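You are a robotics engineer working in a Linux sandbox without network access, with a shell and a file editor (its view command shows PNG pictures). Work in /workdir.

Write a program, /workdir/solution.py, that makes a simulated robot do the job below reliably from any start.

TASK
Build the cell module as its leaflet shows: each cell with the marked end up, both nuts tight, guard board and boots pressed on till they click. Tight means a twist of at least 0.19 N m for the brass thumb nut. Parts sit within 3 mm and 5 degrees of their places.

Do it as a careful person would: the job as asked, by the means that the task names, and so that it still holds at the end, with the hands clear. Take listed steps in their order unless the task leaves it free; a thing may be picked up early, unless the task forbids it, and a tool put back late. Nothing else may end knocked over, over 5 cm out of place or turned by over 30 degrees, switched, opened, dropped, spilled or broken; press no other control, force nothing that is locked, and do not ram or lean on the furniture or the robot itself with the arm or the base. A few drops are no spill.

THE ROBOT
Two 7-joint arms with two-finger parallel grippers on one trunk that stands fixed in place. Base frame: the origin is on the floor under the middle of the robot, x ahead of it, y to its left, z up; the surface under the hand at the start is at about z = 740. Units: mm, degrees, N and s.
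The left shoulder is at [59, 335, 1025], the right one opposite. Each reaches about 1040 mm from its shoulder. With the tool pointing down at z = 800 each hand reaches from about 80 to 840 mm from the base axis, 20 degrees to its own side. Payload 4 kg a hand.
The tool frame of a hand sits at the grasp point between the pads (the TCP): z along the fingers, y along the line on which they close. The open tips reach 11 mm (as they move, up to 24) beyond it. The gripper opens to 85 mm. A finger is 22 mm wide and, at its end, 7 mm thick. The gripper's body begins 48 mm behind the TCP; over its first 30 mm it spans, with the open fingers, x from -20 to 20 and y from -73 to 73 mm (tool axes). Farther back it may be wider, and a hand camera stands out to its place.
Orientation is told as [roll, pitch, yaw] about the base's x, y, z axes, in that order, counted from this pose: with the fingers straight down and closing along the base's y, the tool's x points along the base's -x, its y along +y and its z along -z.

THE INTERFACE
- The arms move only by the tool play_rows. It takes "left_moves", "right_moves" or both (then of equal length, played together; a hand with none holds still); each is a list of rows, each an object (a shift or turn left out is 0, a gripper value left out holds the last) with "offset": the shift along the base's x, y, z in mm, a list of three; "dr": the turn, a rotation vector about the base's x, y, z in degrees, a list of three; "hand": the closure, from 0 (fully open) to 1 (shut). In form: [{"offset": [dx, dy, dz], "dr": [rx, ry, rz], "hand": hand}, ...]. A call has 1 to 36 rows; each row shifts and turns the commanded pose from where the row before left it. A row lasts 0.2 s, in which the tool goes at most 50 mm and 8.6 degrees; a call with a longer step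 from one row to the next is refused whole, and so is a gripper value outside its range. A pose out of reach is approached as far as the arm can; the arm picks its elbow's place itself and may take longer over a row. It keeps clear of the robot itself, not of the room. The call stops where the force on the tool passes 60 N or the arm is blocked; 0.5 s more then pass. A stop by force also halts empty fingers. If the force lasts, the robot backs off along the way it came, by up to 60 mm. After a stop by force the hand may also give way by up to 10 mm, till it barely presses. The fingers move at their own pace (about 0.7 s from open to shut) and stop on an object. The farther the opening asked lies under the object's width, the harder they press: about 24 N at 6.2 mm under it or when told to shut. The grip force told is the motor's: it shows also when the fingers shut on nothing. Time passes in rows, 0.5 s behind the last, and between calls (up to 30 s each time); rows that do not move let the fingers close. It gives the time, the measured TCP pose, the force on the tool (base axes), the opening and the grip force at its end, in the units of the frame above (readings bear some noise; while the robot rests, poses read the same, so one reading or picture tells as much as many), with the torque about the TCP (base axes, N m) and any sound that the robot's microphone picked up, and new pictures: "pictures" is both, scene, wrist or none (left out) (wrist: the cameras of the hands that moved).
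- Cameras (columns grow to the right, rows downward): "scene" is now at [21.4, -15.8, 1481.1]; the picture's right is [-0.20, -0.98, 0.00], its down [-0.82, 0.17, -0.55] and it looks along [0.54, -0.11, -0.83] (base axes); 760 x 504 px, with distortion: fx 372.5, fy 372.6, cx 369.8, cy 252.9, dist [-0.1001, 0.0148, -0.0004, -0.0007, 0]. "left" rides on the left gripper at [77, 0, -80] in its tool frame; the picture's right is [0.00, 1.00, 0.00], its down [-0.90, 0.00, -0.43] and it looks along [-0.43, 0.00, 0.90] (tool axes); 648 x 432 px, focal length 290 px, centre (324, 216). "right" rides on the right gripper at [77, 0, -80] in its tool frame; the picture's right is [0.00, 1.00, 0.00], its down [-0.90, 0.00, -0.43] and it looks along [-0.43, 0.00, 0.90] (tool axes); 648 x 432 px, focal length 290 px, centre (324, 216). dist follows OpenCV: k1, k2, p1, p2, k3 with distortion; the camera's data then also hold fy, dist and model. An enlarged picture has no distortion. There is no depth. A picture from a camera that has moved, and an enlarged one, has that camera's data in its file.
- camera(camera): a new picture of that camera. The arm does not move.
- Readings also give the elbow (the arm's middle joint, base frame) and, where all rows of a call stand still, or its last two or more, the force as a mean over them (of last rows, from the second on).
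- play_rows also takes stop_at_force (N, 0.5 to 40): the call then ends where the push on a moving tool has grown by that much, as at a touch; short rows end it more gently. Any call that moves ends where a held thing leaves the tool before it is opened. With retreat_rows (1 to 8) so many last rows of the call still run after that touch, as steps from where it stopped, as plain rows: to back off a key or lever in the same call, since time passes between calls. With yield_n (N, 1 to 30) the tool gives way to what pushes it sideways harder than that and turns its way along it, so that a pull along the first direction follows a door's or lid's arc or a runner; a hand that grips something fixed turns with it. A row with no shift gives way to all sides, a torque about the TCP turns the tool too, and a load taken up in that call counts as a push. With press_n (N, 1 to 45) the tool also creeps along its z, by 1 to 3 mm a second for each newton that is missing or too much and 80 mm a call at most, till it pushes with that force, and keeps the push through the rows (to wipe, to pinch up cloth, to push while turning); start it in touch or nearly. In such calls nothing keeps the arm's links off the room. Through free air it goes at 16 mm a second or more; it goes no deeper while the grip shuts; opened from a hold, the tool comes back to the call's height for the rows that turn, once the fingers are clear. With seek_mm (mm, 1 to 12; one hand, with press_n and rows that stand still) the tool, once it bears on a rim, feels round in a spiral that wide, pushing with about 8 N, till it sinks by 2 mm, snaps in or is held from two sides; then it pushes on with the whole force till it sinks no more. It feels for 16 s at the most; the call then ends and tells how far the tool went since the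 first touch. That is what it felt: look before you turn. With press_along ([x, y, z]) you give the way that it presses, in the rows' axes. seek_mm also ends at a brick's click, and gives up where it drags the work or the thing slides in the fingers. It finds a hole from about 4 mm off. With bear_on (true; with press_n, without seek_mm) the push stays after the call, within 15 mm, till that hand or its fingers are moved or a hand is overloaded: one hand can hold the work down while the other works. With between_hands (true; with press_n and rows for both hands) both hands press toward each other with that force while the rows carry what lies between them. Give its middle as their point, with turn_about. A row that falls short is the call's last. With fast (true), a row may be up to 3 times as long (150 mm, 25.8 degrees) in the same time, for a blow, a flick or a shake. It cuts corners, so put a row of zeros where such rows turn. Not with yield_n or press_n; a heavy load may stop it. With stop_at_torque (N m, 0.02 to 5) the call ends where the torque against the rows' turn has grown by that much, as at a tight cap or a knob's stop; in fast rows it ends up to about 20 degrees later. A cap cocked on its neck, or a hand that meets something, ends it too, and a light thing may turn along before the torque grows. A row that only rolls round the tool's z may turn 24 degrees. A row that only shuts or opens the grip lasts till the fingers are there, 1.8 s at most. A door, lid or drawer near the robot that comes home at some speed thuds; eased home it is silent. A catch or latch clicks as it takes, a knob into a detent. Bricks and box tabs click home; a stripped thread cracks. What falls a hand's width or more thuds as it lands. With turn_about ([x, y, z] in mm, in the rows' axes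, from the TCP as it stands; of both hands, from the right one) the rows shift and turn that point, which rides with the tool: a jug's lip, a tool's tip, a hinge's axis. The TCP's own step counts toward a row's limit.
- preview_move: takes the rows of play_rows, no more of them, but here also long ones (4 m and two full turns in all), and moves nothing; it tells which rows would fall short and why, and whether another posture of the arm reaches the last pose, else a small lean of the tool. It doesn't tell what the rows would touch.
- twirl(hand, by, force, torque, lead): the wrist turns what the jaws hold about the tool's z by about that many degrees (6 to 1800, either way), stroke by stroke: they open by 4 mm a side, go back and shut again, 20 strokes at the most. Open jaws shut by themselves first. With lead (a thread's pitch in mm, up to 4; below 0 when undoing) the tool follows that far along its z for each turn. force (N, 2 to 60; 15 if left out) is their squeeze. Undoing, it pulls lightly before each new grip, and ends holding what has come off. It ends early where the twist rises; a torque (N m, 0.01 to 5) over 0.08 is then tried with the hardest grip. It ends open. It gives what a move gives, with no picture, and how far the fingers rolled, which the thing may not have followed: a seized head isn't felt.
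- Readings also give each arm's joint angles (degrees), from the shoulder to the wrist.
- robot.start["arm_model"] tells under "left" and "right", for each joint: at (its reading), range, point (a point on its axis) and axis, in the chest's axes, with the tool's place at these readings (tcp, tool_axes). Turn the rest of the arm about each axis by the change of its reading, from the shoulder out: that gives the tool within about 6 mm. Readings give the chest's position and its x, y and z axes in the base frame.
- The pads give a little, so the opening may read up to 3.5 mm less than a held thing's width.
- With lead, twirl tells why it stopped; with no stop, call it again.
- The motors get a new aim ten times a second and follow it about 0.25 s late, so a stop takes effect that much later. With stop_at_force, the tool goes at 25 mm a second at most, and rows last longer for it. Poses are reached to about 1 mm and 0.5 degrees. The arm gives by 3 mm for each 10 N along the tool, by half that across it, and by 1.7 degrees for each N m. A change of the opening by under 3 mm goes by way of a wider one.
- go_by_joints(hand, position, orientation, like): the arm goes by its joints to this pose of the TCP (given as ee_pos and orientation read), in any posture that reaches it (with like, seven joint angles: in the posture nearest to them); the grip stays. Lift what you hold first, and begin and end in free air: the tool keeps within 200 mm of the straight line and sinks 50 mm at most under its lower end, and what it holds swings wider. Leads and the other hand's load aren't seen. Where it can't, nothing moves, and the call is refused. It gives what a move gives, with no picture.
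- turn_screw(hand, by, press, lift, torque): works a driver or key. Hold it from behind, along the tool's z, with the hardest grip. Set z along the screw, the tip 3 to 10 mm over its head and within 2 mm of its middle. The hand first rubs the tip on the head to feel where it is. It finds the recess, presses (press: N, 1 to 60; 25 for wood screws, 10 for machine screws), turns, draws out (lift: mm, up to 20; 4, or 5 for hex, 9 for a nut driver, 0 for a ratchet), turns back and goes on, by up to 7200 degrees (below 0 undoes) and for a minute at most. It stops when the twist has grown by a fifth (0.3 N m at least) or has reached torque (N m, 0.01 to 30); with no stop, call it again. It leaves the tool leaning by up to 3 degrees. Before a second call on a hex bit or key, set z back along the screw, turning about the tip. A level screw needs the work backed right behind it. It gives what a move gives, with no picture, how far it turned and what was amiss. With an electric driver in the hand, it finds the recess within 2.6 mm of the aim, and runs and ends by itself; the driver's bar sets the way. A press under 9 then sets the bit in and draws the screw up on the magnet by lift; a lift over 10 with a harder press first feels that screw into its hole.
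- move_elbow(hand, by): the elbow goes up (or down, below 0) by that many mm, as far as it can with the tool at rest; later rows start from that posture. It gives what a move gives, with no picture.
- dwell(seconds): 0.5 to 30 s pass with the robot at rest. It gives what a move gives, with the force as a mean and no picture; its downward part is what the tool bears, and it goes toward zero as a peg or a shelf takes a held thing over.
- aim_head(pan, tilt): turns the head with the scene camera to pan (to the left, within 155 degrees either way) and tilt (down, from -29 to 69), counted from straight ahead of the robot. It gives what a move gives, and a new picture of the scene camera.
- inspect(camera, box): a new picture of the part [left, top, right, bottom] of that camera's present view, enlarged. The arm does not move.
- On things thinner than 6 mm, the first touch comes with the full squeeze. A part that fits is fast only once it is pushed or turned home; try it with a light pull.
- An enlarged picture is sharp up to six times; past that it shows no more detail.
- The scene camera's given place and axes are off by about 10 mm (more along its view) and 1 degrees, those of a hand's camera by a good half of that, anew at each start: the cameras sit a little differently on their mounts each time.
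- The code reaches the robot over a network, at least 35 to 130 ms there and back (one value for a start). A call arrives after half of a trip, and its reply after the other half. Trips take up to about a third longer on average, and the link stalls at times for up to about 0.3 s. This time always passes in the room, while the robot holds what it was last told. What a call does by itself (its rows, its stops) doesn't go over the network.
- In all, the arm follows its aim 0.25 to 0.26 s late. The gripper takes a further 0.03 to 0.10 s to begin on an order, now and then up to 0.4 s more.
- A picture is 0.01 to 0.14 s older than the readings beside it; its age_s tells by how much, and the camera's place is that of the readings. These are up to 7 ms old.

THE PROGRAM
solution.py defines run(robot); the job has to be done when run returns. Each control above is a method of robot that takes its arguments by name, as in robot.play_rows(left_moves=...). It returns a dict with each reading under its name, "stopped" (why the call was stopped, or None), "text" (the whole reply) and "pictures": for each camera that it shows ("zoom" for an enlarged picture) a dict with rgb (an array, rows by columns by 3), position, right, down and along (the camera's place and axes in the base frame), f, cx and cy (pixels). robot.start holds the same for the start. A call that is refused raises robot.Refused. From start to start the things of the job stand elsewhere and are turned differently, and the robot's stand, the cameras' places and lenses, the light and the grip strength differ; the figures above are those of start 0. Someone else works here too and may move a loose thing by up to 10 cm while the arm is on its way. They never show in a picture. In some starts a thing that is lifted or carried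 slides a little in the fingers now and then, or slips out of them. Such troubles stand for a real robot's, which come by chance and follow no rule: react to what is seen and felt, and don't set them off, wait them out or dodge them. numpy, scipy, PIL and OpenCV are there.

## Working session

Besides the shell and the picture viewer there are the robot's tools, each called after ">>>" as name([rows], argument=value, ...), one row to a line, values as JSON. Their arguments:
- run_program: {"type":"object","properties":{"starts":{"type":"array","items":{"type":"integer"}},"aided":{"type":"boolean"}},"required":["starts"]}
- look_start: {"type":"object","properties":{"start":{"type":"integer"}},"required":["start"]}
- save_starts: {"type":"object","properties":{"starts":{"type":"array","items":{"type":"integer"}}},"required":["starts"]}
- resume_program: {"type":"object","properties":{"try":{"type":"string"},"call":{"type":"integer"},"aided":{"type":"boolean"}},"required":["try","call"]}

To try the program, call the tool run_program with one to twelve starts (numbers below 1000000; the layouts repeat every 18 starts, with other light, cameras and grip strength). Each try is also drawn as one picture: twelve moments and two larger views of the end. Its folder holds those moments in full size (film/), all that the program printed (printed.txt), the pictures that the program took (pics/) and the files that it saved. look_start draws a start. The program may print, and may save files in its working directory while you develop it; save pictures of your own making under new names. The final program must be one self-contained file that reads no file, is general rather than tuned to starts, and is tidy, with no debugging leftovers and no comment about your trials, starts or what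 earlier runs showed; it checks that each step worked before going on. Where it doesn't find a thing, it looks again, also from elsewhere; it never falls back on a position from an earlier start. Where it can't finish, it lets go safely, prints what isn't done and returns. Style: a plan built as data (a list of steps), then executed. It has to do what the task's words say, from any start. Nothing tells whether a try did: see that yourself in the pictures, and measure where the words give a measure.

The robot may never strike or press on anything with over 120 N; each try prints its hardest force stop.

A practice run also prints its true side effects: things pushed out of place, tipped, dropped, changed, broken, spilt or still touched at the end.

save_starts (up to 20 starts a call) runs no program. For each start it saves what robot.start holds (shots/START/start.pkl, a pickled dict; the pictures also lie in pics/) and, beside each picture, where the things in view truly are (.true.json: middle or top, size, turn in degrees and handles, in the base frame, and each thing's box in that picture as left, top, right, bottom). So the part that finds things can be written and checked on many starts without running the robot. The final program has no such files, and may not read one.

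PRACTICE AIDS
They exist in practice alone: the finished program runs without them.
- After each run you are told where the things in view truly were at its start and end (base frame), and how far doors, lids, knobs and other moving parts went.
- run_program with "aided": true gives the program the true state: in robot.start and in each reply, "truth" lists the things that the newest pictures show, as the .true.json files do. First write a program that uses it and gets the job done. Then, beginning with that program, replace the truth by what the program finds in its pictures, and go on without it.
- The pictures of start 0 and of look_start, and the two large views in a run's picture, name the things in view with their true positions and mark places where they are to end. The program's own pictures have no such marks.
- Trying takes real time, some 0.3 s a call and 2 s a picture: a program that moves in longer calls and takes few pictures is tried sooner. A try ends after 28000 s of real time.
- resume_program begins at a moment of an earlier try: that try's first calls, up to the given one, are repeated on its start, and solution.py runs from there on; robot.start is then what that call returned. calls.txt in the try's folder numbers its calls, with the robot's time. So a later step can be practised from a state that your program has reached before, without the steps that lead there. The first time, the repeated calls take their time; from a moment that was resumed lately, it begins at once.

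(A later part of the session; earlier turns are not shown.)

```bash
cd /workdir; cat src/c_vision.py
```

```text
# ---------------------------------------------------------------- pictures

CAMERA_MOUNT = pose((77, 0, -80), rot(-25.5 * Y) @ rot(90 * Z))
NEAR = (3, 2, 1.2, 0.8)
FAR, WIDE = (5, 4, *NEAR), (12, 8, 6, 5, 4, *NEAR)
LOOSE, SLIDING = (20, 20, 20, 30, 30, 30), (10, 10, 0.02, 0.01, 0.01, 5)
STANCES = ('upright', 'lying', 'leaning')
HUES = {'red': (-20, 11, 0.4), 'copper': (11, 29, 0.35), 'brass': (29, 48, 0.35), 'yellow': (41, 62, 0.35),
        'green': (105, 158, 0.28), 'teal': (158, 195, 0.2), 'blue': (200, 225, 0.25)}


class Item:
    """A thing on the table or in the module."""

    def __init__(self, kind, frame):
        self.kind, self.pose, self.model = kind, frame, MODELS[kind]

    @property
    def centre(self):
        return apply(self.pose, self.model.middle)

    @property
    def solids(self):
        return self.model.solids.moved(self.pose)

    def has_room(self, things, leeway=0):
        """Whether it keeps out of the table and the other things. It may stand in the mat's tray, and cloth gives way."""
        core, hollow = apply(self.pose, self.model.core), ('shirts', 'mat' if self.kind in IN_TRAY else None)
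        firm = solids_of(thing for thing in things if thing.kind not in hollow)
        return core[:, 2].min() > TABLE - 2 - leeway and firm.near(self.centre, self.model.radius).distance(core).min() > -0.5 - leeway


def solids_of(things, but=None):
    return Solids.union(thing.solids for thing in things if thing is not but)


class Camera:
    """What is learnt about a camera: how it sits on its mount, and its colour cast."""

    def __init__(self):
        self.correction = np.eye(4)
        self.balance = np.ones(3, np.float32)


class View:
    """A picture with the place of its camera."""

    def __init__(self, camera, picture, mount=None, blockers=Solids.union([])):
        self.camera, self.rgb, self.blockers = camera, picture['rgb'], blockers
        axes = Rotation.from_matrix(np.column_stack([picture[k] for k in ('right', 'down', 'along')])).as_matrix()
        self.given = pose(picture['position'], axes) if mount is None else mount
        self.f, self.centre = picture['f'], np.array([picture['cx'], picture['cy']]) - 0.5
        self.size = np.array(self.rgb.shape[1::-1])

    @property
    def frame(self):
        return self.given @ self.camera.correction

    @property
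    def eye(self):
        return self.frame[:3, 3]

    def project(self, points):
        """Pixels and depths of points."""
        local = apply(inverse(self.frame), points)
        depth = np.maximum(local[..., 2], 1)
        return local[..., :2] * (self.f / depth[..., None]) + self.centre, depth

    def plane(self, corner, scale):
        """The mapping to pixels from a level grid with this corner and spacing."""
        to_ray = self.frame[:3, :3].T @ np.column_stack([X * scale, Y * scale, corner - self.eye])
        return np.array([[self.f, 0, self.centre[0]], [0, self.f, self.centre[1]], [0, 0, 1]]) @ to_ray

    def shows(self, pixels, margin=2):
        return ((pixels > margin) & (pixels < self.size - 1 - margin)).all(axis=-1)

    @cached_property
    def tones(self):
        """Log brightness and two colour differences: edges look alike in light and in shade."""
        logs = np.log(cv2.GaussianBlur(self.rgb.astype(np.float32), (0, 0), 0.7) + 25)
        return logs @ np.float32([[0.3, 0.5, 0.2], [0.8, -0.8, 0], [0.4, 0.4, -0.8]]).T

    @cached_property
    def colours(self):
        """For each pixel, one bit for each of COLOURS that it may be."""
        smooth = cv2.GaussianBlur(self.rgb, (0, 0), 0.7) * self.camera.balance
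        hue, strength, value = cv2.split(cv2.cvtColor(smooth, cv2.COLOR_RGB2HSV))
        masks = {name: ((hue - low) % 360 < high - low) & (strength > least) & (strength * value > 0.09)
                 for name, (low, high, least) in HUES.items()}
        patch = np.ones((int(26 * self.f / (self.eye[2] - TABLE)) | 1,) * 2)
        masks['black'] = (value < 0.55) & (strength * value < 0.1)
        masks['grey'] = (value > 0.42) & (strength < 0.25)
        masks['metal'] = masks['grey'] | masks['black'] | masks['blue']
        masks['dark'] = masks['black'] & (value < 0.72 * cv2.morphologyEx(value, cv2.MORPH_CLOSE, patch))
        masks['white'] = masks['grey'] & (value > np.maximum(1.22 * cv2.morphologyEx(value, cv2.MORPH_OPEN, patch), 1))
        return sum(masks[name].astype(np.uint16) << bit for bit, name in enumerate(COLOURS) if name)


Matches = namedtuple('Matches', 'points normals errors weights samples')
Agreement = namedtuple('Agreement', 'edges colours samples')


def in_sight(item, view, points, facing, others):
    """Indices of those points of an item that the view shows."""
    samples = np.flatnonzero(facing & view.shows(view.project(points)[0]))
    if len(samples) == 0:
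        return samples
    sight = item.centre + unit(view.eye - item.centre) * np.arange(0, 300, 20)[:, None]
    nearby = Solids.union([others, view.blockers]).near(sight, item.model.radius + 12)
    return samples[~Solids.union([item.solids, nearby]).hides(points[samples], view.eye)]


def match_edges(item, view, reach, others):
    """Looks across each visible edge of an item, up to reach mm, for the edge in the picture."""
    model, eye = item.model, view.eye
    local, facing = model.outline(apply(inverse(item.pose), eye))
    points = apply(item.pose, local)
    samples = in_sight(item, view, points + unit(eye - points) * np.minimum(model.limbs, 3)[:, None], facing, others)
    if len(samples) < 8:
        return None
    points = points[samples]
    pixels = view.project(points)[0]
    normals = unit(np.cross(model.tangents[samples] @ item.pose[:3, :3].T, points - eye))
    across = unit((normals @ view.frame[:3, :3])[:, :2])
    scale = dot(view.project(points + 0.1 * normals)[0] - pixels, across) / 0.1
    span = max(reach * np.median(scale), 2.0)
    steps = np.arange(-np.ceil(span) - 2, np.ceil(span) + 2.1, 0.5)
    line = pixels[:, None] + across[:, None] * steps[:, None]
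    strips = np.array([cv2.remap(view.tones, (line + side * across[:, None, ::-1] * [1, -1]).astype(np.float32), None,
                                 cv2.INTER_LINEAR, borderMode=cv2.BORDER_REPLICATE) for side in (-1.2, 0, 1.2)])
    slope = length((strips[:, :, 2:] - strips[:, :, :-2]).mean(axis=0))
    slope *= slope ** 2 / (slope ** 2 + 0.7 * length(strips[2] - strips[0])[:, 1:-1] ** 2 + 1e-9)
    left, middle, right, steps = slope[:, :-2], slope[:, 1:-1], slope[:, 2:], steps[2:-2]
    merit = ((middle >= left) & (middle > right)) * middle / (middle + 0.08) * np.exp(-0.7 * (steps / span) ** 2)
    row, best = np.arange(len(samples)), merit.argmax(axis=1)
    left, middle, right = left[row, best], middle[row, best], right[row, best]
    found = steps[best] + 0.25 * np.clip((right - left) / np.maximum(2 * middle - left - right, 1e-6), -1, 1)
    weights = (merit[row, best] > 0) * middle ** 2 / (middle ** 2 + 0.025 ** 2)
    return Matches(points, normals * scale[:, None], found, weights, samples)


def refine(groups, views, things, reaches=NEAR, slack=LOOSE, axes=np.eye(3), cameras=()):
    """Fits groups of items, each moving as one body, and the mounts of the given cameras to the edges in the views.

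    things may hide them; slack is how far a group may be off, in mm along the three axes and in degrees about them.
    """
    others = {item: solids_of(things, item) for group in groups for item in group}
    prior = np.concatenate([np.tile(slack, len(groups)), np.tile(LOOSE, len(cameras))]) ** -2.0
    total = np.zeros(len(prior))
    for reach in reaches:
        blocks = []
        for (index, group), view in itertools.product(enumerate(groups), views):
            for found in filter(None, (match_edges(item, view, reach, others[item]) for item in group)):
                rows = np.zeros((len(found.errors), len(prior) // 6, 2, 3))
                rows[:, index] = sensitivity(found, group[0].centre) @ axes
                if view.camera in cameras:
                    rows[:, len(groups) + cameras.index(view.camera)] = -sensitivity(found, view.eye) @ view.frame[:3, :3]
                noise = np.hypot(0.5, 0.25 * reach * length(found.normals))
                blocks.append((rows.reshape(len(noise), -1) / noise[:, None], found.errors / noise, found.weights))
        if not blocks:
            return
        rows, errors, weights = map(np.concatenate, zip(*blocks))
        step = np.zeros(len(prior))
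        for width in (3, 2, 1.5, 1):
            trust = weights / (1 + ((errors - rows @ step) / width) ** 2) ** 2
            step = np.linalg.solve(rows.T @ (rows * trust[:, None]) + np.diag(prior), rows.T @ (errors * trust) - prior * total)
        total += step
        for group, change in zip(groups, step.reshape(-1, 6)):
            motion = pose(group[0].centre + axes @ change[:3], rot(axes @ change[3:])) @ pose(-group[0].centre)
            for item in group:
                item.pose = motion @ item.pose
        for camera, change in zip(cameras, step.reshape(-1, 6)[len(groups):]):
            camera.correction = camera.correction @ pose(change[:3], rot(change[3:]))


def sensitivity(found, pivot):
    """By how many pixels each matched edge moves for a millimetre of shift and a degree of turn about a pivot."""
    return np.stack([found.normals, np.radians(np.cross(found.points - pivot, found.normals))], axis=1)


def table_features(view, middle):
    """Corner features of a view laid flat on the table: places there, descriptors and rays."""
    axes, scale = view.frame[:3, :3], 0.8
    corners = (np.array([[0, 0], [1, 0], [0, 1], [1, 1]]) * view.size - view.centre) / view.f
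    rays = np.column_stack([corners, np.ones(4)]) @ axes.T
    ground = view.eye + rays * ((TABLE + 20 - view.eye[2]) / np.minimum(rays[:, 2:], -0.2))
    low, high = (np.clip(end, middle - 480, middle + 480) for end in (ground.min(axis=0), ground.max(axis=0)))
    to_ray = axes.T @ np.column_stack([X * scale, Y * scale, [low[0], low[1], TABLE + 20] - view.eye])
    to_pixel = np.array([[view.f, 0, view.centre[0]], [0, view.f, view.centre[1]], [0, 0, 1]]) @ to_ray
    grey = np.uint8(255 * (cv2.cvtColor(view.rgb, cv2.COLOR_RGB2GRAY) / 255) ** 0.7)
    size = tuple(int(side) + 16 for side in (high - low)[:2] / scale)
    flat, inside = (cv2.warpPerspective(image, to_pixel, size, flags=cv2.INTER_LINEAR | cv2.WARP_INVERSE_MAP, borderMode=mode)
                    for image, mode in ((grey, cv2.BORDER_REPLICATE), (np.ones_like(grey), cv2.BORDER_CONSTANT)))
    sift = cv2.SIFT_create(contrastThreshold=0.015)
    spots = {(*k.pt, k.size, k.octave) for k in sift.detect(flat, cv2.erode(inside, np.ones((15, 15)))) if k.size < 20}
    spots, descriptors = sift.compute(flat, [cv2.KeyPoint(x, y, width, 0, 0, octave) for x, y, width, octave in sorted(spots)])
    spots = np.reshape([(k.pt[0] - 0.25, k.pt[1] - 0.25, 1) for k in spots], (-1, 3))
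    return spots[:, :2] * scale + low[:2], descriptors, unit(spots @ to_ray.T)


def calibrate_mounts(views, middle):
    """Finds the camera corrections with which the rays to the same features meet."""
    cameras = list(dict.fromkeys(view.camera for view in views))
    features = [table_features(view, middle) for view in views]
    pairs = []
    for (i, a), (j, b) in itertools.combinations(enumerate(features), 2):
        if length(views[i].eye - views[j].eye) < 20 or min(len(a[0]), len(b[0])) < 2:
            continue
        close = np.uint8(length(a[0][:, None] - b[0]) < 70)
        for best in cv2.BFMatcher().knnMatch(a[1], b[1], 2, mask=close):
            if len(best) == 2 and best[0].distance < min(220, 0.75 * best[1].distance):
                pairs.append((i, j, a[2][best[0].queryIdx], b[2][best[0].trainIdx]))
    first, second, first_ray, second_ray = map(np.array, zip(*pairs))
    given, owner = np.array([view.given for view in views]), [cameras.index(view.camera) for view in views]

    def corrections(values):
        return pose(values.reshape(-1, 6)[:, :3], rot(values.reshape(-1, 6)[:, 3:] / 10))

    def misses(values):
        frames = given @ corrections(values)[owner]
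        a, b = frames[first], frames[second]
        normal = unit(np.cross(dot(a[:, :3, :3], first_ray[:, None]), dot(b[:, :3, :3], second_ray[:, None])))
        return np.append(dot(b[:, :3, 3] - a[:, :3, 3], normal), 0.02 * values)

    values = np.zeros(6 * len(cameras))
    for width in (5, 2, 1, 0.5, 0.25):
        values = least_squares(misses, values, loss='cauchy', f_scale=width, max_nfev=30).x
    for camera, correction in zip(cameras, corrections(values)):
        camera.correction = correction


def balance_colours(views):
    """Scales each camera's colours so that the table comes out a neutral grey of 1."""
    for camera in {view.camera for view in views}:
        pixels = np.concatenate([view.rgb[::6, ::6].reshape(-1, 3) for view in views if view.camera is camera]) + 1.0
        weakest = pixels.min(axis=1)
        camera.balance = np.float32(1 / np.median(pixels[weakest > 0.68 * np.percentile(weakest, 85)], axis=0))


def agreement(item, views, things):
    """How well an item's edges and its colours agree with the views, each from 0 to 1, and how many edge samples are in sight."""
    edges, colours, hits = [], [], []
    model, others = item.model, solids_of(things, item)
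    skin, normals = apply(item.pose, model.skin), model.normals @ item.pose[:3, :3].T
    for view in views:
        found = match_edges(item, view, 1, others)
        if found is None:
            continue
        edges.append(found.weights * np.exp(-found.errors ** 2 / (0.8 + 0.3 * dot(found.normals, found.normals))))
        samples = in_sight(item, view, skin, (dot(normals, unit(view.eye - skin)) > 0.3) & (model.colours > 0), others)
        column, row = np.round(view.project(skin[samples])[0]).astype(int).T
        colours.append(model.colours[samples])
        hits.append(view.colours[row, column] >> shaded(model.colours, normals)[samples] & 1)
    if not edges:
        return Agreement(0, 0, 0)
    edges, colours, hits = map(np.concatenate, (edges, colours, hits))
    shares = [(hits[colours == colour].sum() + 1) / (np.sum(colours == colour) + 2) for colour in {*colours, model.key}]
    return Agreement(edges.sum() / (len(edges) + 20), (np.mean(shares) + min(shares)) / 2, len(edges))


def shaded(colours, normals):
    """White shows as such only where the light falls on it."""
    return np.where((colours == COLOURS.index('white')) & (normals[:, 2] < 0.6), COLOURS.index('grey'), colours)


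def quality(item, views, things):
    return np.prod(agreement(item, views, things)[:2])


def is_seen(item, views, things):
    edges, colours, _ = agreement(item, views, things)
    return edges * max(colours + 0.6, 0.85) > 0.4


def is_there(item, views, things):
    """Whether the views show an item as it is thought to be, and not rather with its ends swapped."""
    others = [thing for thing in things if thing is not item]
    if item.model.round and item.kind not in EITHER_WAY_UP:
        trials = [Item(item.kind, item.pose), Item(item.kind, item.pose @ item.model.flip)]
        refine([[trial] for trial in trials], views, others, NEAR, (2, 2, 2, 3, 3, 3))
        if quality(trials[1], views, others) > 1.15 * quality(trials[0], views, others):
            return False
    return is_seen(item, views, others)


def is_missed(item, views, things):
    """Whether the views should show an item and do not."""
    return agreement(item, views, things).samples > 25 and not is_there(item, views, things)


def stance_of(frame):
    return 'upright' if abs(frame[2, 2]) > 0.99 else 'lying' if abs(frame[2, 2]) < 0.1 else 'leaning'


class Finder:
    """Finds parts in a region by the share of the views that see each colour at each place in space."""

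    GRID = 2.5

    def __init__(self, views, middle, half):
        self.views, self.corner = views, middle[:2] - half
        self.size = tuple(int(2 * side / self.GRID) for side in np.broadcast_to(half, 2))
        self.layers = {}

    def shows(self, item):
        return sum(view.shows(view.project(item.centre)[0], 10) for view in self.views) > 2

    def layer(self, level):
        """For each colour and each place at one height, the percentage of the views that see it there."""
        if level not in self.layers:
            counts = np.zeros((len(COLOURS), *self.size[::-1]), np.uint8)
            for view in self.views:
                bits = cv2.warpPerspective(view.colours | 1, view.plane((*self.corner, TABLE + level * self.GRID), self.GRID),
                                           self.size, flags=cv2.INTER_NEAREST | cv2.WARP_INVERSE_MAP)
                for colour, count in enumerate(counts):
                    count += bits & 1 << colour > 0
            self.layers[level] = np.uint8(counts * (100 / np.float32(counts[0] + 0.4)))
        return self.layers[level]

    @staticmethod
    def template(model, axes):
        """Places round a turned model's middle, the colour to be seen at each, and its weight."""
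        normals = model.normals @ axes.T
        bare = (normals[:, 2] > -0.2) & (model.colours > 0) & ~model.solids.hides(model.skin, 5000 * axes[2])
        points, normals = (model.skin[bare] - model.middle) @ axes.T, normals[bare]
        colours, key = shaded(model.colours[bare], normals), points[model.colours[bare] == model.key]
        shares = {colour: np.sum(colours == colour) ** 0.15 for colour in set(colours) if COLOURS[colour] not in ('grey', 'metal')}
        rows = []
        for colour, share in shares.items():
            picked = np.random.default_rng(0).permutation(np.flatnonzero(colours == colour))[:int(20 + model.radius / 3)]
            rows += [(points[i] - normals[i] * (1, 1, 0), colour, share / sum(shares.values()) / len(picked)) for i in picked]
        outward = ring(1, 0.4 / (1 + model.radius / 100))
        for out in outward:
            rows.append((key[np.argmax(key @ (out + 0.1 * Z) - 0.05 * length(key[:, :2]))] + out * (4 + model.radius / 60),
                         model.key, -0.5 / len(outward)))
        return rows

    def score(self, model, axes, height):
        total = np.zeros(self.size[::-1], np.float32)
        rows, columns = total.shape
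        for point, colour, weight in self.template(model, axes):
            x, y, level = np.round((point + Z * (height - TABLE)) / self.GRID).astype(int)
            if abs(x) < columns and abs(y) < rows:
                total[max(-y, 0):rows - y, max(-x, 0):columns - x] += (
                    np.float32(weight / 100) * self.layer(level)[colour, max(y, 0):rows + y, max(x, 0):columns + x])
        return total

    def guesses(self, model, frames, known):
        """For the likeliest places in turn, poses that a part may have there; frames are the heights and orientations to try."""
        spots = np.dstack(np.meshgrid(*map(np.arange, self.size))) * self.GRID + self.corner
        floor = Relief(solids_of(known)).under(spots)
        scores = np.array([np.float16(self.score(model, frame[:3, :3], frame[2, 3]) * (floor < frame[2, 3] + 3)) for frame in frames])
        best = scores.max(axis=0).astype(np.float32)
        while best.max() > 0.15:
            row, column = np.unravel_index(best.argmax(), best.shape)
            away = length(spots - spots[row, column])
            best *= np.where(away < 6 + model.radius / 10, 0, np.where(away < 6 + model.radius, 0.7, 1))
            patch = slice(max(row - 2, 0), row + 3), slice(max(column - 2, 0), column + 3)
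            around, poses = scores[(..., *patch)].reshape(len(frames), -1), []
            for index in np.argsort(-around.max(axis=1)):
                frame = shifted(frames[index], (*spots[patch].reshape(-1, 2)[around[index].argmax()], 0)) @ pose(-model.middle)
                if all(model.turn_between(frame, other) > 600 / model.radius for other in poses):
                    poses.append(frame)
                if len(poses) > 90 / model.radius:
                    break
            yield poses

    def settle(self, item, known):
        """The part fitted to the views from a guess, either way up, with its quality."""
        refine([[item]], self.views, known, (16, 12, 12, 8, 8, 6) if item.model.radius > 100 else (8, 6), SLIDING)
        refine([[item]], self.views, known, FAR)
        trials = [item]
        if item.model.round:
            trials.append(Item(item.kind, item.pose @ item.model.flip))
            refine([[trial] for trial in trials], self.views, known)
        merits = [quality(trial, self.views, known) * (1 + 0.05 * trial.pose[2, 2]) * trial.has_room(known) for trial in trials]
        return max(merits), trials[np.argmax(merits)]

    def find(self, kind, count, known, stances=STANCES, heights=None, doubt=0.45):
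        """Up to count parts of a kind that are none of the known things, the best ones first."""
        model, stock, sure, likely = MODELS[kind], KIT[kind], [], []
        frames = [pose(Z * (TABLE + height - ((model.hull - model.middle) @ axes[2]).min()), axes)
                  for height in heights or stock.heights for axes in stock.orientations]
        for pool in filter(None, ([frame for frame in frames if stance_of(frame) == stance] for stance in stances)):
            places = ([item for item in (Item(kind, frame) for frame in poses) if item.has_room(known + sure, 4)]
                      for poses in itertools.islice(self.guesses(model, pool, known + sure), 100))
            for place in itertools.islice(filter(None, places), count - len(sure) + 5):
                merit, item = max((self.settle(item, known + sure) for item in place), key=lambda pair: pair[0])
                if merit > stock.sure and stance_of(item.pose) != 'leaning':
                    sure.append(item)
                elif merit > (1 - doubt) * stock.sure:
                    likely.append((merit, item))
                if len(sure) == count:
                    return sure
        for _, item in sorted(likely, key=lambda pair: -pair[0]):
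            if len(sure) < count and item.has_room(sure):
                sure.append(item)
        return sure
```

```bash
cd /workdir; cat src/d_robot.py src/e_bench.py
```

```text
# ---------------------------------------------------------------- the robot

DOWN = np.diag([-1.0, 1, -1])
FOCAL, HALF_PICTURE, WIDE_BOX = 290, np.array([324, 216]), (122, 0, 527, 270)
WIDE_SIGHT = CAMERA_MOUNT @ pose(axes=rot(15.6 * X))
PICK_PLAY, RELEASE_PLAY = 10, 5
REST_JOINTS = [-30, 20, -10, 80, 0, 80, 110]
WRIST = Model(None, 7, [rod(82, -145, -97), rod(102, -360, -137), box(29, 40, -126, -80, None, -41.5),
                        box(41, 36, -121, -79, None, 82.5), box(38, 36, -131, -97, None, 54), box(49, 98, -175, -137, None, 56.5)])


def tip_reach(opening):
    """How far the finger tips reach beyond the TCP."""
    return np.sqrt(57.15 ** 2 - (opening / 2 - 4.8) ** 2) - 33


@lru_cache
def gripper(opening):
    """The palm and the fingers with their links, in the tool's frame."""
    pad, tip = opening / 2, tip_reach(opening)
    elbow = min(57 + 0.6 * pad, 71)
    blocks = [(22, pad, pad + 7.5, tip - 38, tip), (15, pad + 7.5, pad + 14, tip - 38, tip - 6.5),
              (28, pad, pad + 21.5, tip - 55, tip - 38), (28, pad + 21.5, (pad + 31 + elbow) / 2, tip - 70, tip - 43),
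              (39, (pad + 6) / 2, pad + 15, tip - 70, tip - 40), (39, 0, elbow, -100, min(tip - 70, -50))]
    return Model(None, 4, [box(across, outer - inner, back, front, None, 0, side * (inner + outer) / 2)
                           for across, inner, outer, back, front in blocks for side in (-1, 1)])


def line(start, offset, stride):
    """Poses from a start to an offset from it, at most a stride apart."""
    return shifted(start, np.linspace(0, 1, int(length(offset) / stride) + 2)[:, None] * offset)


class Trouble(Exception):
    """A step did not go as planned."""


class Rig:
    """The robot's controls and its newest readings."""

    def __init__(self, robot):
        self.robot, self.readings, self.sounds = robot, dict(robot.start), []
        self.head, self.camera = np.add(self.readings['chest position'], (20, 0, 455)), Camera()
        self.arms = [Arm(self, 'left', 1), Arm(self, 'right', -1)]
        self.cameras = [self.camera, *(arm.camera for arm in self.arms)]

    def call(self, control, **arguments):
        try:
            reply = getattr(self.robot, control)(**arguments)
        except self.robot.Refused as refusal:
            raise Trouble(f'{control} was refused: {refusal}') from None
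        self.readings.update(reply)
        self.sounds += re.findall('snap|click|pop', str(reply.get('heard')))
        return reply

    @property
    def latched(self):
        """Whether a catch was heard to take, and not to let go again."""
        return bool(self.sounds) and self.sounds[-1] != 'pop'

    def zoom(self, camera, box):
        return self.call('inspect', camera=camera, box=[int(side) for side in box])['pictures']['zoom']

    def overview(self, pan, tilt, boxes):
        self.call('aim_head', pan=float(pan), tilt=float(tilt))
        return [View(self.camera, self.zoom('scene', box)) for box in boxes]


class Arm:
    """One arm with its gripper and camera."""

    def __init__(self, rig, name, side):
        self.rig, self.name, self.side = rig, name, side
        self.camera = Camera()
        self.load = self.width = self.in_hand = self.origin = None
        model = rig.readings['arm_model'][name]
        joints = np.array([*model['point'][1::2], model['tcp']])
        self.shoulder = joints[0] + rig.readings['chest position']
        self.upper, self.fore, self.hand = length(np.diff(joints, axis=0))
        self.rest = pose(self.shoulder + (390, side * 170, 40), rot(side * 90 * Z) @ DOWN)

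    def read(self, reading):
        return np.array(self.rig.readings[f'{self.name}_{reading}'], float)

    @property
    def pose(self):
        return pose(self.read('ee_pos'), Rotation.from_euler('xyz', self.read('orientation'), degrees=True).as_matrix() @ DOWN)

    @property
    def opening(self):
        return float(self.read('opening'))

    @property
    def roll(self):
        """The last joint's angle; the two arms count it in mirrored ways."""
        return -self.side * self.read('joint angles')[6]

    @property
    def is_wound_up(self):
        """Whether the shoulder or the wrist has flipped over, from where a joint would soon run into its end."""
        joints = self.read('joint angles')
        return min(joints[1], joints[5]) < -8 or abs(joints[2]) > 100

    def posture(self, tool):
        """With the elbow up: the stretch of the arm, the bend and the roll of the wrist, and the slope of the upper arm."""
        along = tool[..., :3, 2]
        span = tool[..., :3, 3] - self.hand * along - self.shoulder
        stretch, ahead = length(span), unit(span)
        foot = np.clip((self.upper ** 2 + stretch ** 2 - self.fore ** 2) / (2 * stretch), 0, self.upper)[..., None]
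        elbow = ahead * foot + np.cross(ahead, unit(np.cross(Z, ahead))) * np.sqrt(self.upper ** 2 - foot ** 2)
        forearm = span - elbow
        roll = np.degrees(np.arctan2(dot(forearm, tool[..., :3, 1]), dot(forearm, tool[..., :3, 0])))
        return stretch, angle(forearm, along), roll, 90 - angle(ahead, Z) + angle(ahead, elbow)

    def strain(self, tool):
        """0 for an easy posture, 1 and more for one that is too near a joint's limit."""
        stretch, bend, roll, slope = self.posture(tool)
        return np.maximum.reduce([0 * bend, (stretch - 670) / 52, (350 - stretch) / 70, (bend - 98) / 14,
                                  (45 - bend) / 22, (np.abs(roll) - 120) / 35, (slope - 70) / 14])

    @property
    def outline(self):
        """Points all over the hand and what it holds, in the tool's frame."""
        load = [apply(self.in_hand, self.load.model.hull)] if self.load else []
        return np.vstack([gripper(round(self.opening)).hull, WRIST.hull, *load])

    def course(self, goal, stride=45):
        """The tool's poses from here to the goal, a row apart, rolling the way that the wrist allows."""
        start = self.pose
        lean = swing(start[:3, 2], goal[:3, 2])
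        twist = rotvec((lean @ start[:3, :3]).T @ goal[:3, :3])[2]
        if gap(start, goal)[1] > 15:
            twist += 360 * np.round((self.roll - self.posture(goal)[2] - twist) / 360)
        count = int(max(gap(start, goal)[0] / stride, (length(rotvec(lean)) + abs(twist)) / 8.3)) + 1
        part = np.linspace(0, 1, count + 1)[:, None]
        return pose(start[:3, 3] + part * (goal - start)[:3, 3], rot(part * rotvec(lean)) @ start[:3, :3] @ rot(part * twist * Z))

    def play(self, poses, opening=None, **options):
        """Plays the steps between the poses and returns the reply."""
        grip = {} if opening is None else {'hand': float(np.clip(1 - opening / 85, 0, 1))}
        rows = [{'offset': (b - a)[:3, 3].tolist(), 'dr': rotvec(b[:3, :3] @ a[:3, :3].T).tolist(), **grip}
                for a, b in zip(poses, poses[1:])]
        for first in range(0, len(rows), 36):
            reply = self.rig.call('play_rows', **{f'{self.name}_moves': rows[first:first + 36]}, **options)
            self.follow_load()
            if reply['stopped']:
                break
        return reply

    def follow_load(self):
        if self.load:
            self.load.pose = self.pose @ self.in_hand
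            if self.opening < self.width - 6:
                lost, self.load = self.load, None
                self.set_fingers(self.width)
                raise Trouble(f'the {lost.kind} slipped out of the fingers')

    def follow(self, poses, opening=None):
        """Goes through free air along the poses and comes to rest at the last one."""
        for tolerance in (20, 4):
            stopped = self.play([*poses, poses[-1], poses[-1]], opening)['stopped']
            distance, turn = gap(self.pose, poses[-1])
            if stopped or distance > tolerance or turn > tolerance:
                raise Trouble(f"the {self.name} arm fell short by {distance:.0f} mm ({stopped or 'out of reach'})")
            if distance < 4 and turn < 2:
                return
            poses = self.course(poses[-1])

    def move(self, goal, stride=45):
        self.follow(self.course(goal, stride))

    def unwind(self):
        """Goes high up and, if the robot finds a way, by the joints to the resting pose."""
        self.play(line(self.pose, max((self.rest - self.pose)[2, 3], 0) * Z, 35))
        orientation = Rotation.from_matrix(self.rest[:3, :3] @ DOWN).as_euler('xyz', degrees=True)
        with suppress(Trouble):
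            self.rig.call('go_by_joints', hand=self.name, position=self.rest[:3, 3].tolist(),
                          orientation=orientation.tolist(), like=REST_JOINTS)
        self.follow_load()

    def approach(self, goal, tolerance):
        """Goes slowly to a pose among other things, and gives up where it touches them twice."""
        touches = 0
        for _ in range(4):
            if gap(goal, self.pose)[0] > tolerance and touches < 2:
                touches += bool(self.play(self.course(goal, 5), stop_at_force=6)['stopped'])
        if gap(goal, self.pose)[0] > tolerance + 2:
            raise Trouble(f'the {self.name} hand has met something')

    def press(self, direction, force, seconds, **options):
        """Creeps along a direction till it pushes with a force, having given way to any push from the side."""
        push = self.read('mean force')
        eased = shifted(self.pose, 0.2 * (push - direction * (push @ direction)) * (length(np.cross(push, direction)) > 1.5))
        return self.play([self.pose] + [eased] * int(np.clip(seconds / 0.2, 4, 36)), press_n=force, press_along=direction.tolist(), **options)

    def set_fingers(self, opening):
        self.play([self.pose] * 4, opening)

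    def take(self, item, width):
        """Shuts the fingers on an item."""
        self.set_fingers(width - 9)
        if not -4.5 < self.opening - width < 3:
            self.set_fingers(width + PICK_PLAY)
            raise Trouble(f'the fingers did not get hold of the {item.kind}')
        self.load, self.width, self.origin, self.in_hand = item, width, item.pose, inverse(self.pose) @ item.pose

    def holding_at(self, place):
        """The tool's pose with which the held part is at a place."""
        return place @ inverse(self.in_hand)

    def let_go(self, way):
        """Stops pushing, opens the fingers a little and draws back."""
        self.load = None
        self.play([self.pose, shifted(self.pose, 0.2 * self.read('mean force'))])
        self.set_fingers(self.width + RELEASE_PLAY)
        self.move(shifted(self.pose, 60 * way), 15)

    def view(self, item=None):
        """An enlarged picture that frames an item, or else all that lies ahead of the fingers."""
        mount, box = self.pose @ CAMERA_MOUNT, WIDE_BOX
        if item:
            local = apply(inverse(mount) @ item.pose, item.model.hull)
            pixels = np.clip(FOCAL * local[:, :2] / np.maximum(local[:, 2:], 1), -HALF_PICTURE, HALF_PICTURE)
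            half = HALF_PICTURE * np.clip((np.ptp(pixels, axis=0) / HALF_PICTURE).max() / 2 + 0.15, 0.3, 1)
            middle = np.clip((pixels.min(axis=0) + pixels.max(axis=0)) / 2 + HALF_PICTURE, half, 2 * HALF_PICTURE - half)
            box = *(middle - half), *(middle + half)
        return View(self.camera, self.rig.zoom(self.name, box), mount, gripper(round(self.opening)).solids.moved(self.pose))

    def viewpoints(self, target, heading, slant, distance):
        """Tool poses from which the camera looks at a target; first those that are easy and nearest to the wanted direction."""
        tilts = [(a, b, 0) for a, b in itertools.product(range(-48, 49, 8), repeat=2) if np.hypot(a, b) < 50]
        axes = (rot(tilts)[:, None] @ DOWN @ rot(np.arange(0, 360, 15)[:, None] * Z)).reshape(-1, 3, 3)
        tools = pose(target - distance * axes[:, :, 2], axes) @ inverse(WIDE_SIGHT)
        strain, lean = self.strain(tools), angle(tools[:, :3, 2], -Z)
        miss = angle(axes[:, :, 2], rot(heading * Z) @ rot(-slant * Y) @ -Z)
        order = np.argsort(3 * miss + 20 * strain + lean + np.abs(self.posture(tools)[2] - self.roll) / 20)
        return tools[order[(strain[order] < 0.8) & (lean[order] < 45)]]



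# ---------------------------------------------------------------- the bench

SURVEY = [(30, 170, -50, 25), (70, 60, 0, 25), (-230, 140, 20, 20), (-150, 30, 110, 25),
          (-180, 210, 200, 25), (80, 170, 160, 8), (40, 220, 80, 30)]
SCENE_TILES = [(x, y, x + 205, y + 136) for x in (175, 360) for y in (135, 255)]
SEARCH = [(x, y, 0) for y in (0, 260, -260) for x in (-300, -80, 140)] + [(-300, 500, 0), (-300, -500, 0), (0, 450, 0)]
SPARE = np.mgrid[-330:-50:20, -340:341:20, 0:1].reshape(3, -1).T
LANDMARKS = ('mat', 'base', 'cover', 'holder', 'cell', 'plate', 'nut')
LEDGES = (3, 14, 25, 36, 60, 85, 102)
TALLEST_LOOSE = TABLE + 78


class Bench:
    """What is known to be on the table, and how the arms get about over it."""

    def __init__(self, rig):
        self.rig, self.middle = rig, None
        self.things, self.module, self.module_lost = [], [], False

    @property
    def base(self):
        return self.module[0]

    @property
    def up(self):
        return self.base.pose[:3, 2]

    @property
    def complete(self):
        return not self.module_lost and not any(map(self.missing, KIT))

    def loose(self, *kinds):
        return [thing for thing in self.things if thing.kind in kinds and thing not in self.module]

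    def strays(self, kind):
        """Loose parts that lie on the module."""
        plate, back = self.base.model.solids.halves[0], inverse(self.base.pose)
        return [item for item in self.loose(kind) if (np.abs(apply(back, item.centre)) < plate)[:2].all()]

    def missing(self, kind):
        return KIT[kind].count - sum(thing.kind == kind for thing in self.things)

    def build_in(self, item, seat):
        item.pose = self.base.pose @ seat
        self.module.append(item)

    def relief(self, but=None):
        return Relief(solids_of(self.things, but))

    def free_places(self, item, orientations, relief):
        """For each orientation, the handiest pose in which a part would rest on level ground with room all round."""
        handy = np.array([470, np.clip(item.centre[1], -220, 220), TABLE])
        spots = self.middle + SPARE
        spots = spots[np.argsort(length(spots - handy) + 3 * relief.under(spots, 70))]
        for axes in orientations:
            places = pose(spots, axes) @ pose(-item.model.middle)
            points = apply(places, item.model.hull)
            floors = relief.under(points).min(axis=1)
            for index in np.flatnonzero(relief.under(points, 20).max(axis=1) < np.minimum(floors + 1.5, TABLE + 9))[:1]:
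                yield shifted(places[index], (floors[index] - points[index, :, 2].min()) * Z)

    def travel(self, arm, goal, opening=None):
        """Takes an arm up, over everything and down to a pose, with the other arm out of the way."""
        for other in self.rig.arms:
            if other is not arm and goal is not arm.rest and gap(other.pose, other.rest)[0] > 30:
                self.travel(other, other.rest)
        if arm.is_wound_up:
            arm.unwind()
        course = self.overhead(arm, goal)
        if arm.strain(course).max() > 1.5:
            halfway = pose((arm.pose + goal)[:3, 3] / 2, DOWN)
            arm.follow(self.overhead(arm, halfway @ pose(axes=rot(arm.posture(halfway)[2] * Z))))
            course = self.overhead(arm, goal)
        arm.follow(course, opening)
        if gap(arm.pose, goal)[0] > 4:
            arm.move(goal, 30)

    def overhead(self, arm, goal):
        """The tool's poses straight up and then over everything to above a goal."""
        course = arm.course(goal)
        points = apply(course, arm.outline)
        lack = np.maximum(self.relief(arm.load).under(points, 30), TALLEST_LOOSE) + 12 - points[..., 2]
        course[:, 2, 3] = np.maximum(course[:, 2, 3], (course[:, 2, 3] + lack.max(axis=1)).max())
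        return np.vstack([line(arm.pose, (course[0] - arm.pose)[:3, 3], 35), course])

    def park(self):
        for arm in self.rig.arms:
            if gap(arm.pose, arm.rest)[0] > 30:
                self.travel(arm, arm.rest)

    def tour(self, arm, sights, distance):
        """Views of targets, each from about the wanted heading and slant."""
        views, relief = [], self.relief()
        for target, heading, slant in sights:
            tools = arm.viewpoints(target, heading * arm.side, slant, distance)[:200]
            points = apply(tools, np.vstack([gripper(85).hull[::4], WRIST.hull]))
            clear = (points[..., 2] > np.maximum(relief.under(points, 15), TALLEST_LOOSE) + 12).all(axis=1)
            for tool in tools[clear][:1]:
                self.travel(arm, tool, 85)
                views.append(arm.view())
        return views

    def spot_mat(self):
        """Roughly where the kit's mat lies."""
        for pan in (0, 25, -25):
            views = self.rig.overview(pan, 52, [(130, 90, 630, 422)])
            balance_colours(views)
            finder = Finder(views, 620 * X, np.array([400, 700]))
            blue = cv2.morphologyEx(finder.layer(2)[MODELS['mat'].key], cv2.MORPH_CLOSE, np.ones((3, 3)))
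            for outline in cv2.findContours(blue, cv2.RETR_EXTERNAL, cv2.CHAIN_APPROX_SIMPLE)[0]:
                middle, sides, _ = cv2.minAreaRect(np.float32(outline * finder.GRID + finder.corner))
                if np.abs(sorted(sides) / MODELS['mat'].solids.halves[0, :2] - 2).max() < 0.4:
                    return np.append(middle, TABLE)
        raise Trouble('the kit is not in sight')

    def survey(self):
        """A finder for the whole work place, with pictures from the head and from both hands."""
        self.park()
        sight = self.middle - 70 * X - self.rig.head
        views = self.rig.overview(np.degrees(np.arctan2(sight[1], sight[0])), 90 - angle(sight, -Z), SCENE_TILES)
        for arm in self.rig.arms:
            views += self.tour(arm, [(self.middle + (x, y * arm.side, 15), heading, slant) for x, y, heading, slant in SURVEY], 350)
        return Finder(views, self.middle - 35 * X, np.array([355, 420]))

    def first_survey(self):
        """Calibrates the cameras and finds everything."""
        self.park()
        self.middle, self.things = self.spot_mat(), []
        finder, landmarks = self.survey(), []
        views = list(finder.views)
        balance_colours(views)
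        calibrate_mounts(views, self.middle)
        for kind in LANDMARKS:
            landmarks += finder.find(kind, KIT[kind].count, landmarks, ['upright'])
        for _ in range(2):
            refine([[item] for item in landmarks], views, landmarks, cameras=self.rig.cameras)
        finder.layers.clear()
        self.take_stock(finder)
        if self.module:
            for arm in self.rig.arms[::-1]:
                views += self.tour(arm, [(self.base.pose[:3, 3] + 20 * Z, heading, 35) for heading in (0, -90, 180, 90)], 240)
            for _ in range(2):
                refine([self.module] + [[item] for item in self.loose(*HOLDS)], views, self.things, cameras=self.rig.cameras)
        for item in self.loose(*HOLDS):
            if item in self.things and item.model.round and stance_of(item.pose) != 'upright':
                self.look_round(item.centre, item)
        self.review()
        if not self.module:
            raise Trouble('the base is not in sight')

    def take_stock(self, finder, suspect=None, **options):
        """Refits what the finder's views show, forgets what is no longer there and finds what is missing."""
        views = finder.views
        if self.module and finder.shows(self.base):
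            self.fit_module(views, WIDE, LOOSE)
        for item in self.loose(*HOLDS):
            if item is suspect or finder.shows(item) and is_missed(item, views, self.things):
                refine([[item]], views, self.things, FAR)
                if not is_there(item, views, self.things):
                    self.things.remove(item)
        if self.module_lost:
            for base in finder.find('base', 1, self.loose(*MODELS), doubt=0.7):
                for item in self.module[::-1]:
                    item.pose = base.pose @ inverse(self.base.pose) @ item.pose
                self.fit_module(views, FAR, LOOSE)
        for kind in filter(self.missing, KIT):
            found = finder.find(kind, self.missing(kind), self.things, **options)
            if found and kind == 'mat':
                flat = pose((*found[0].pose[:2, 3], TABLE), swing(found[0].pose[:3, 2], Z) @ found[0].pose[:3, :3])
                found += [Item(name, flat @ place) for name, place in SURROUNDINGS.items()]
                refine([[item] for item in found[1:]], views, found, WIDE, SLIDING)
            self.things += found
        self.module = self.module or self.loose('base')

    def fit_module(self, views, reaches, slack, *added):
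        """Refits the module with what is being added to it, and notes whether its edges are where they should be."""
        refine([[*self.module, *added]], views, self.things, reaches, slack)
        edges, _, samples = np.array([agreement(item, views, self.things) for item in self.module]).T
        self.module_lost = edges @ samples < 0.28 * samples.sum() - 20

    def track_module(self, arm, *added):
        """Refits the module to a picture from a hand that is over it, and returns the views."""
        views = [arm.view(self.base)]
        self.fit_module(views, NEAR, SLIDING, *added)
        if self.module_lost:
            raise Trouble('the module is no longer where it was')
        return views

    def look_round(self, place, suspect=None):
        """Takes stock of a place from close by, on the table and on what stands there."""
        target, views = np.append(place[:2], TABLE + 25), []
        for arm in self.rig.arms:
            if arm.side * target[1] > -120:
                views += self.tour(arm, [(target, heading, 30) for heading in (0, -72, -144, 144, 72)], 300)
        self.take_stock(Finder(views, target, 160), suspect, heights=LEDGES, doubt=0.25)

    def review(self, suspect=None):
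        """Looks at a doubtful part, farther and farther round for as long as something is missing, and at each find."""
        places = [thing.centre for thing in (suspect, *self.module[:1]) if thing] + [None, *(self.middle + SEARCH)]
        while places and (suspect or not self.complete):
            place, known = places.pop(0), list(self.things)
            if place is None:
                self.take_stock(self.survey())
            else:
                self.look_round(place, suspect)
            suspect = None
            for item in self.loose(*HOLDS):
                if item not in known and item in self.things and (place is None or length((item.centre - place)[:2]) > 90):
                    self.look_round(item.centre, item)
```

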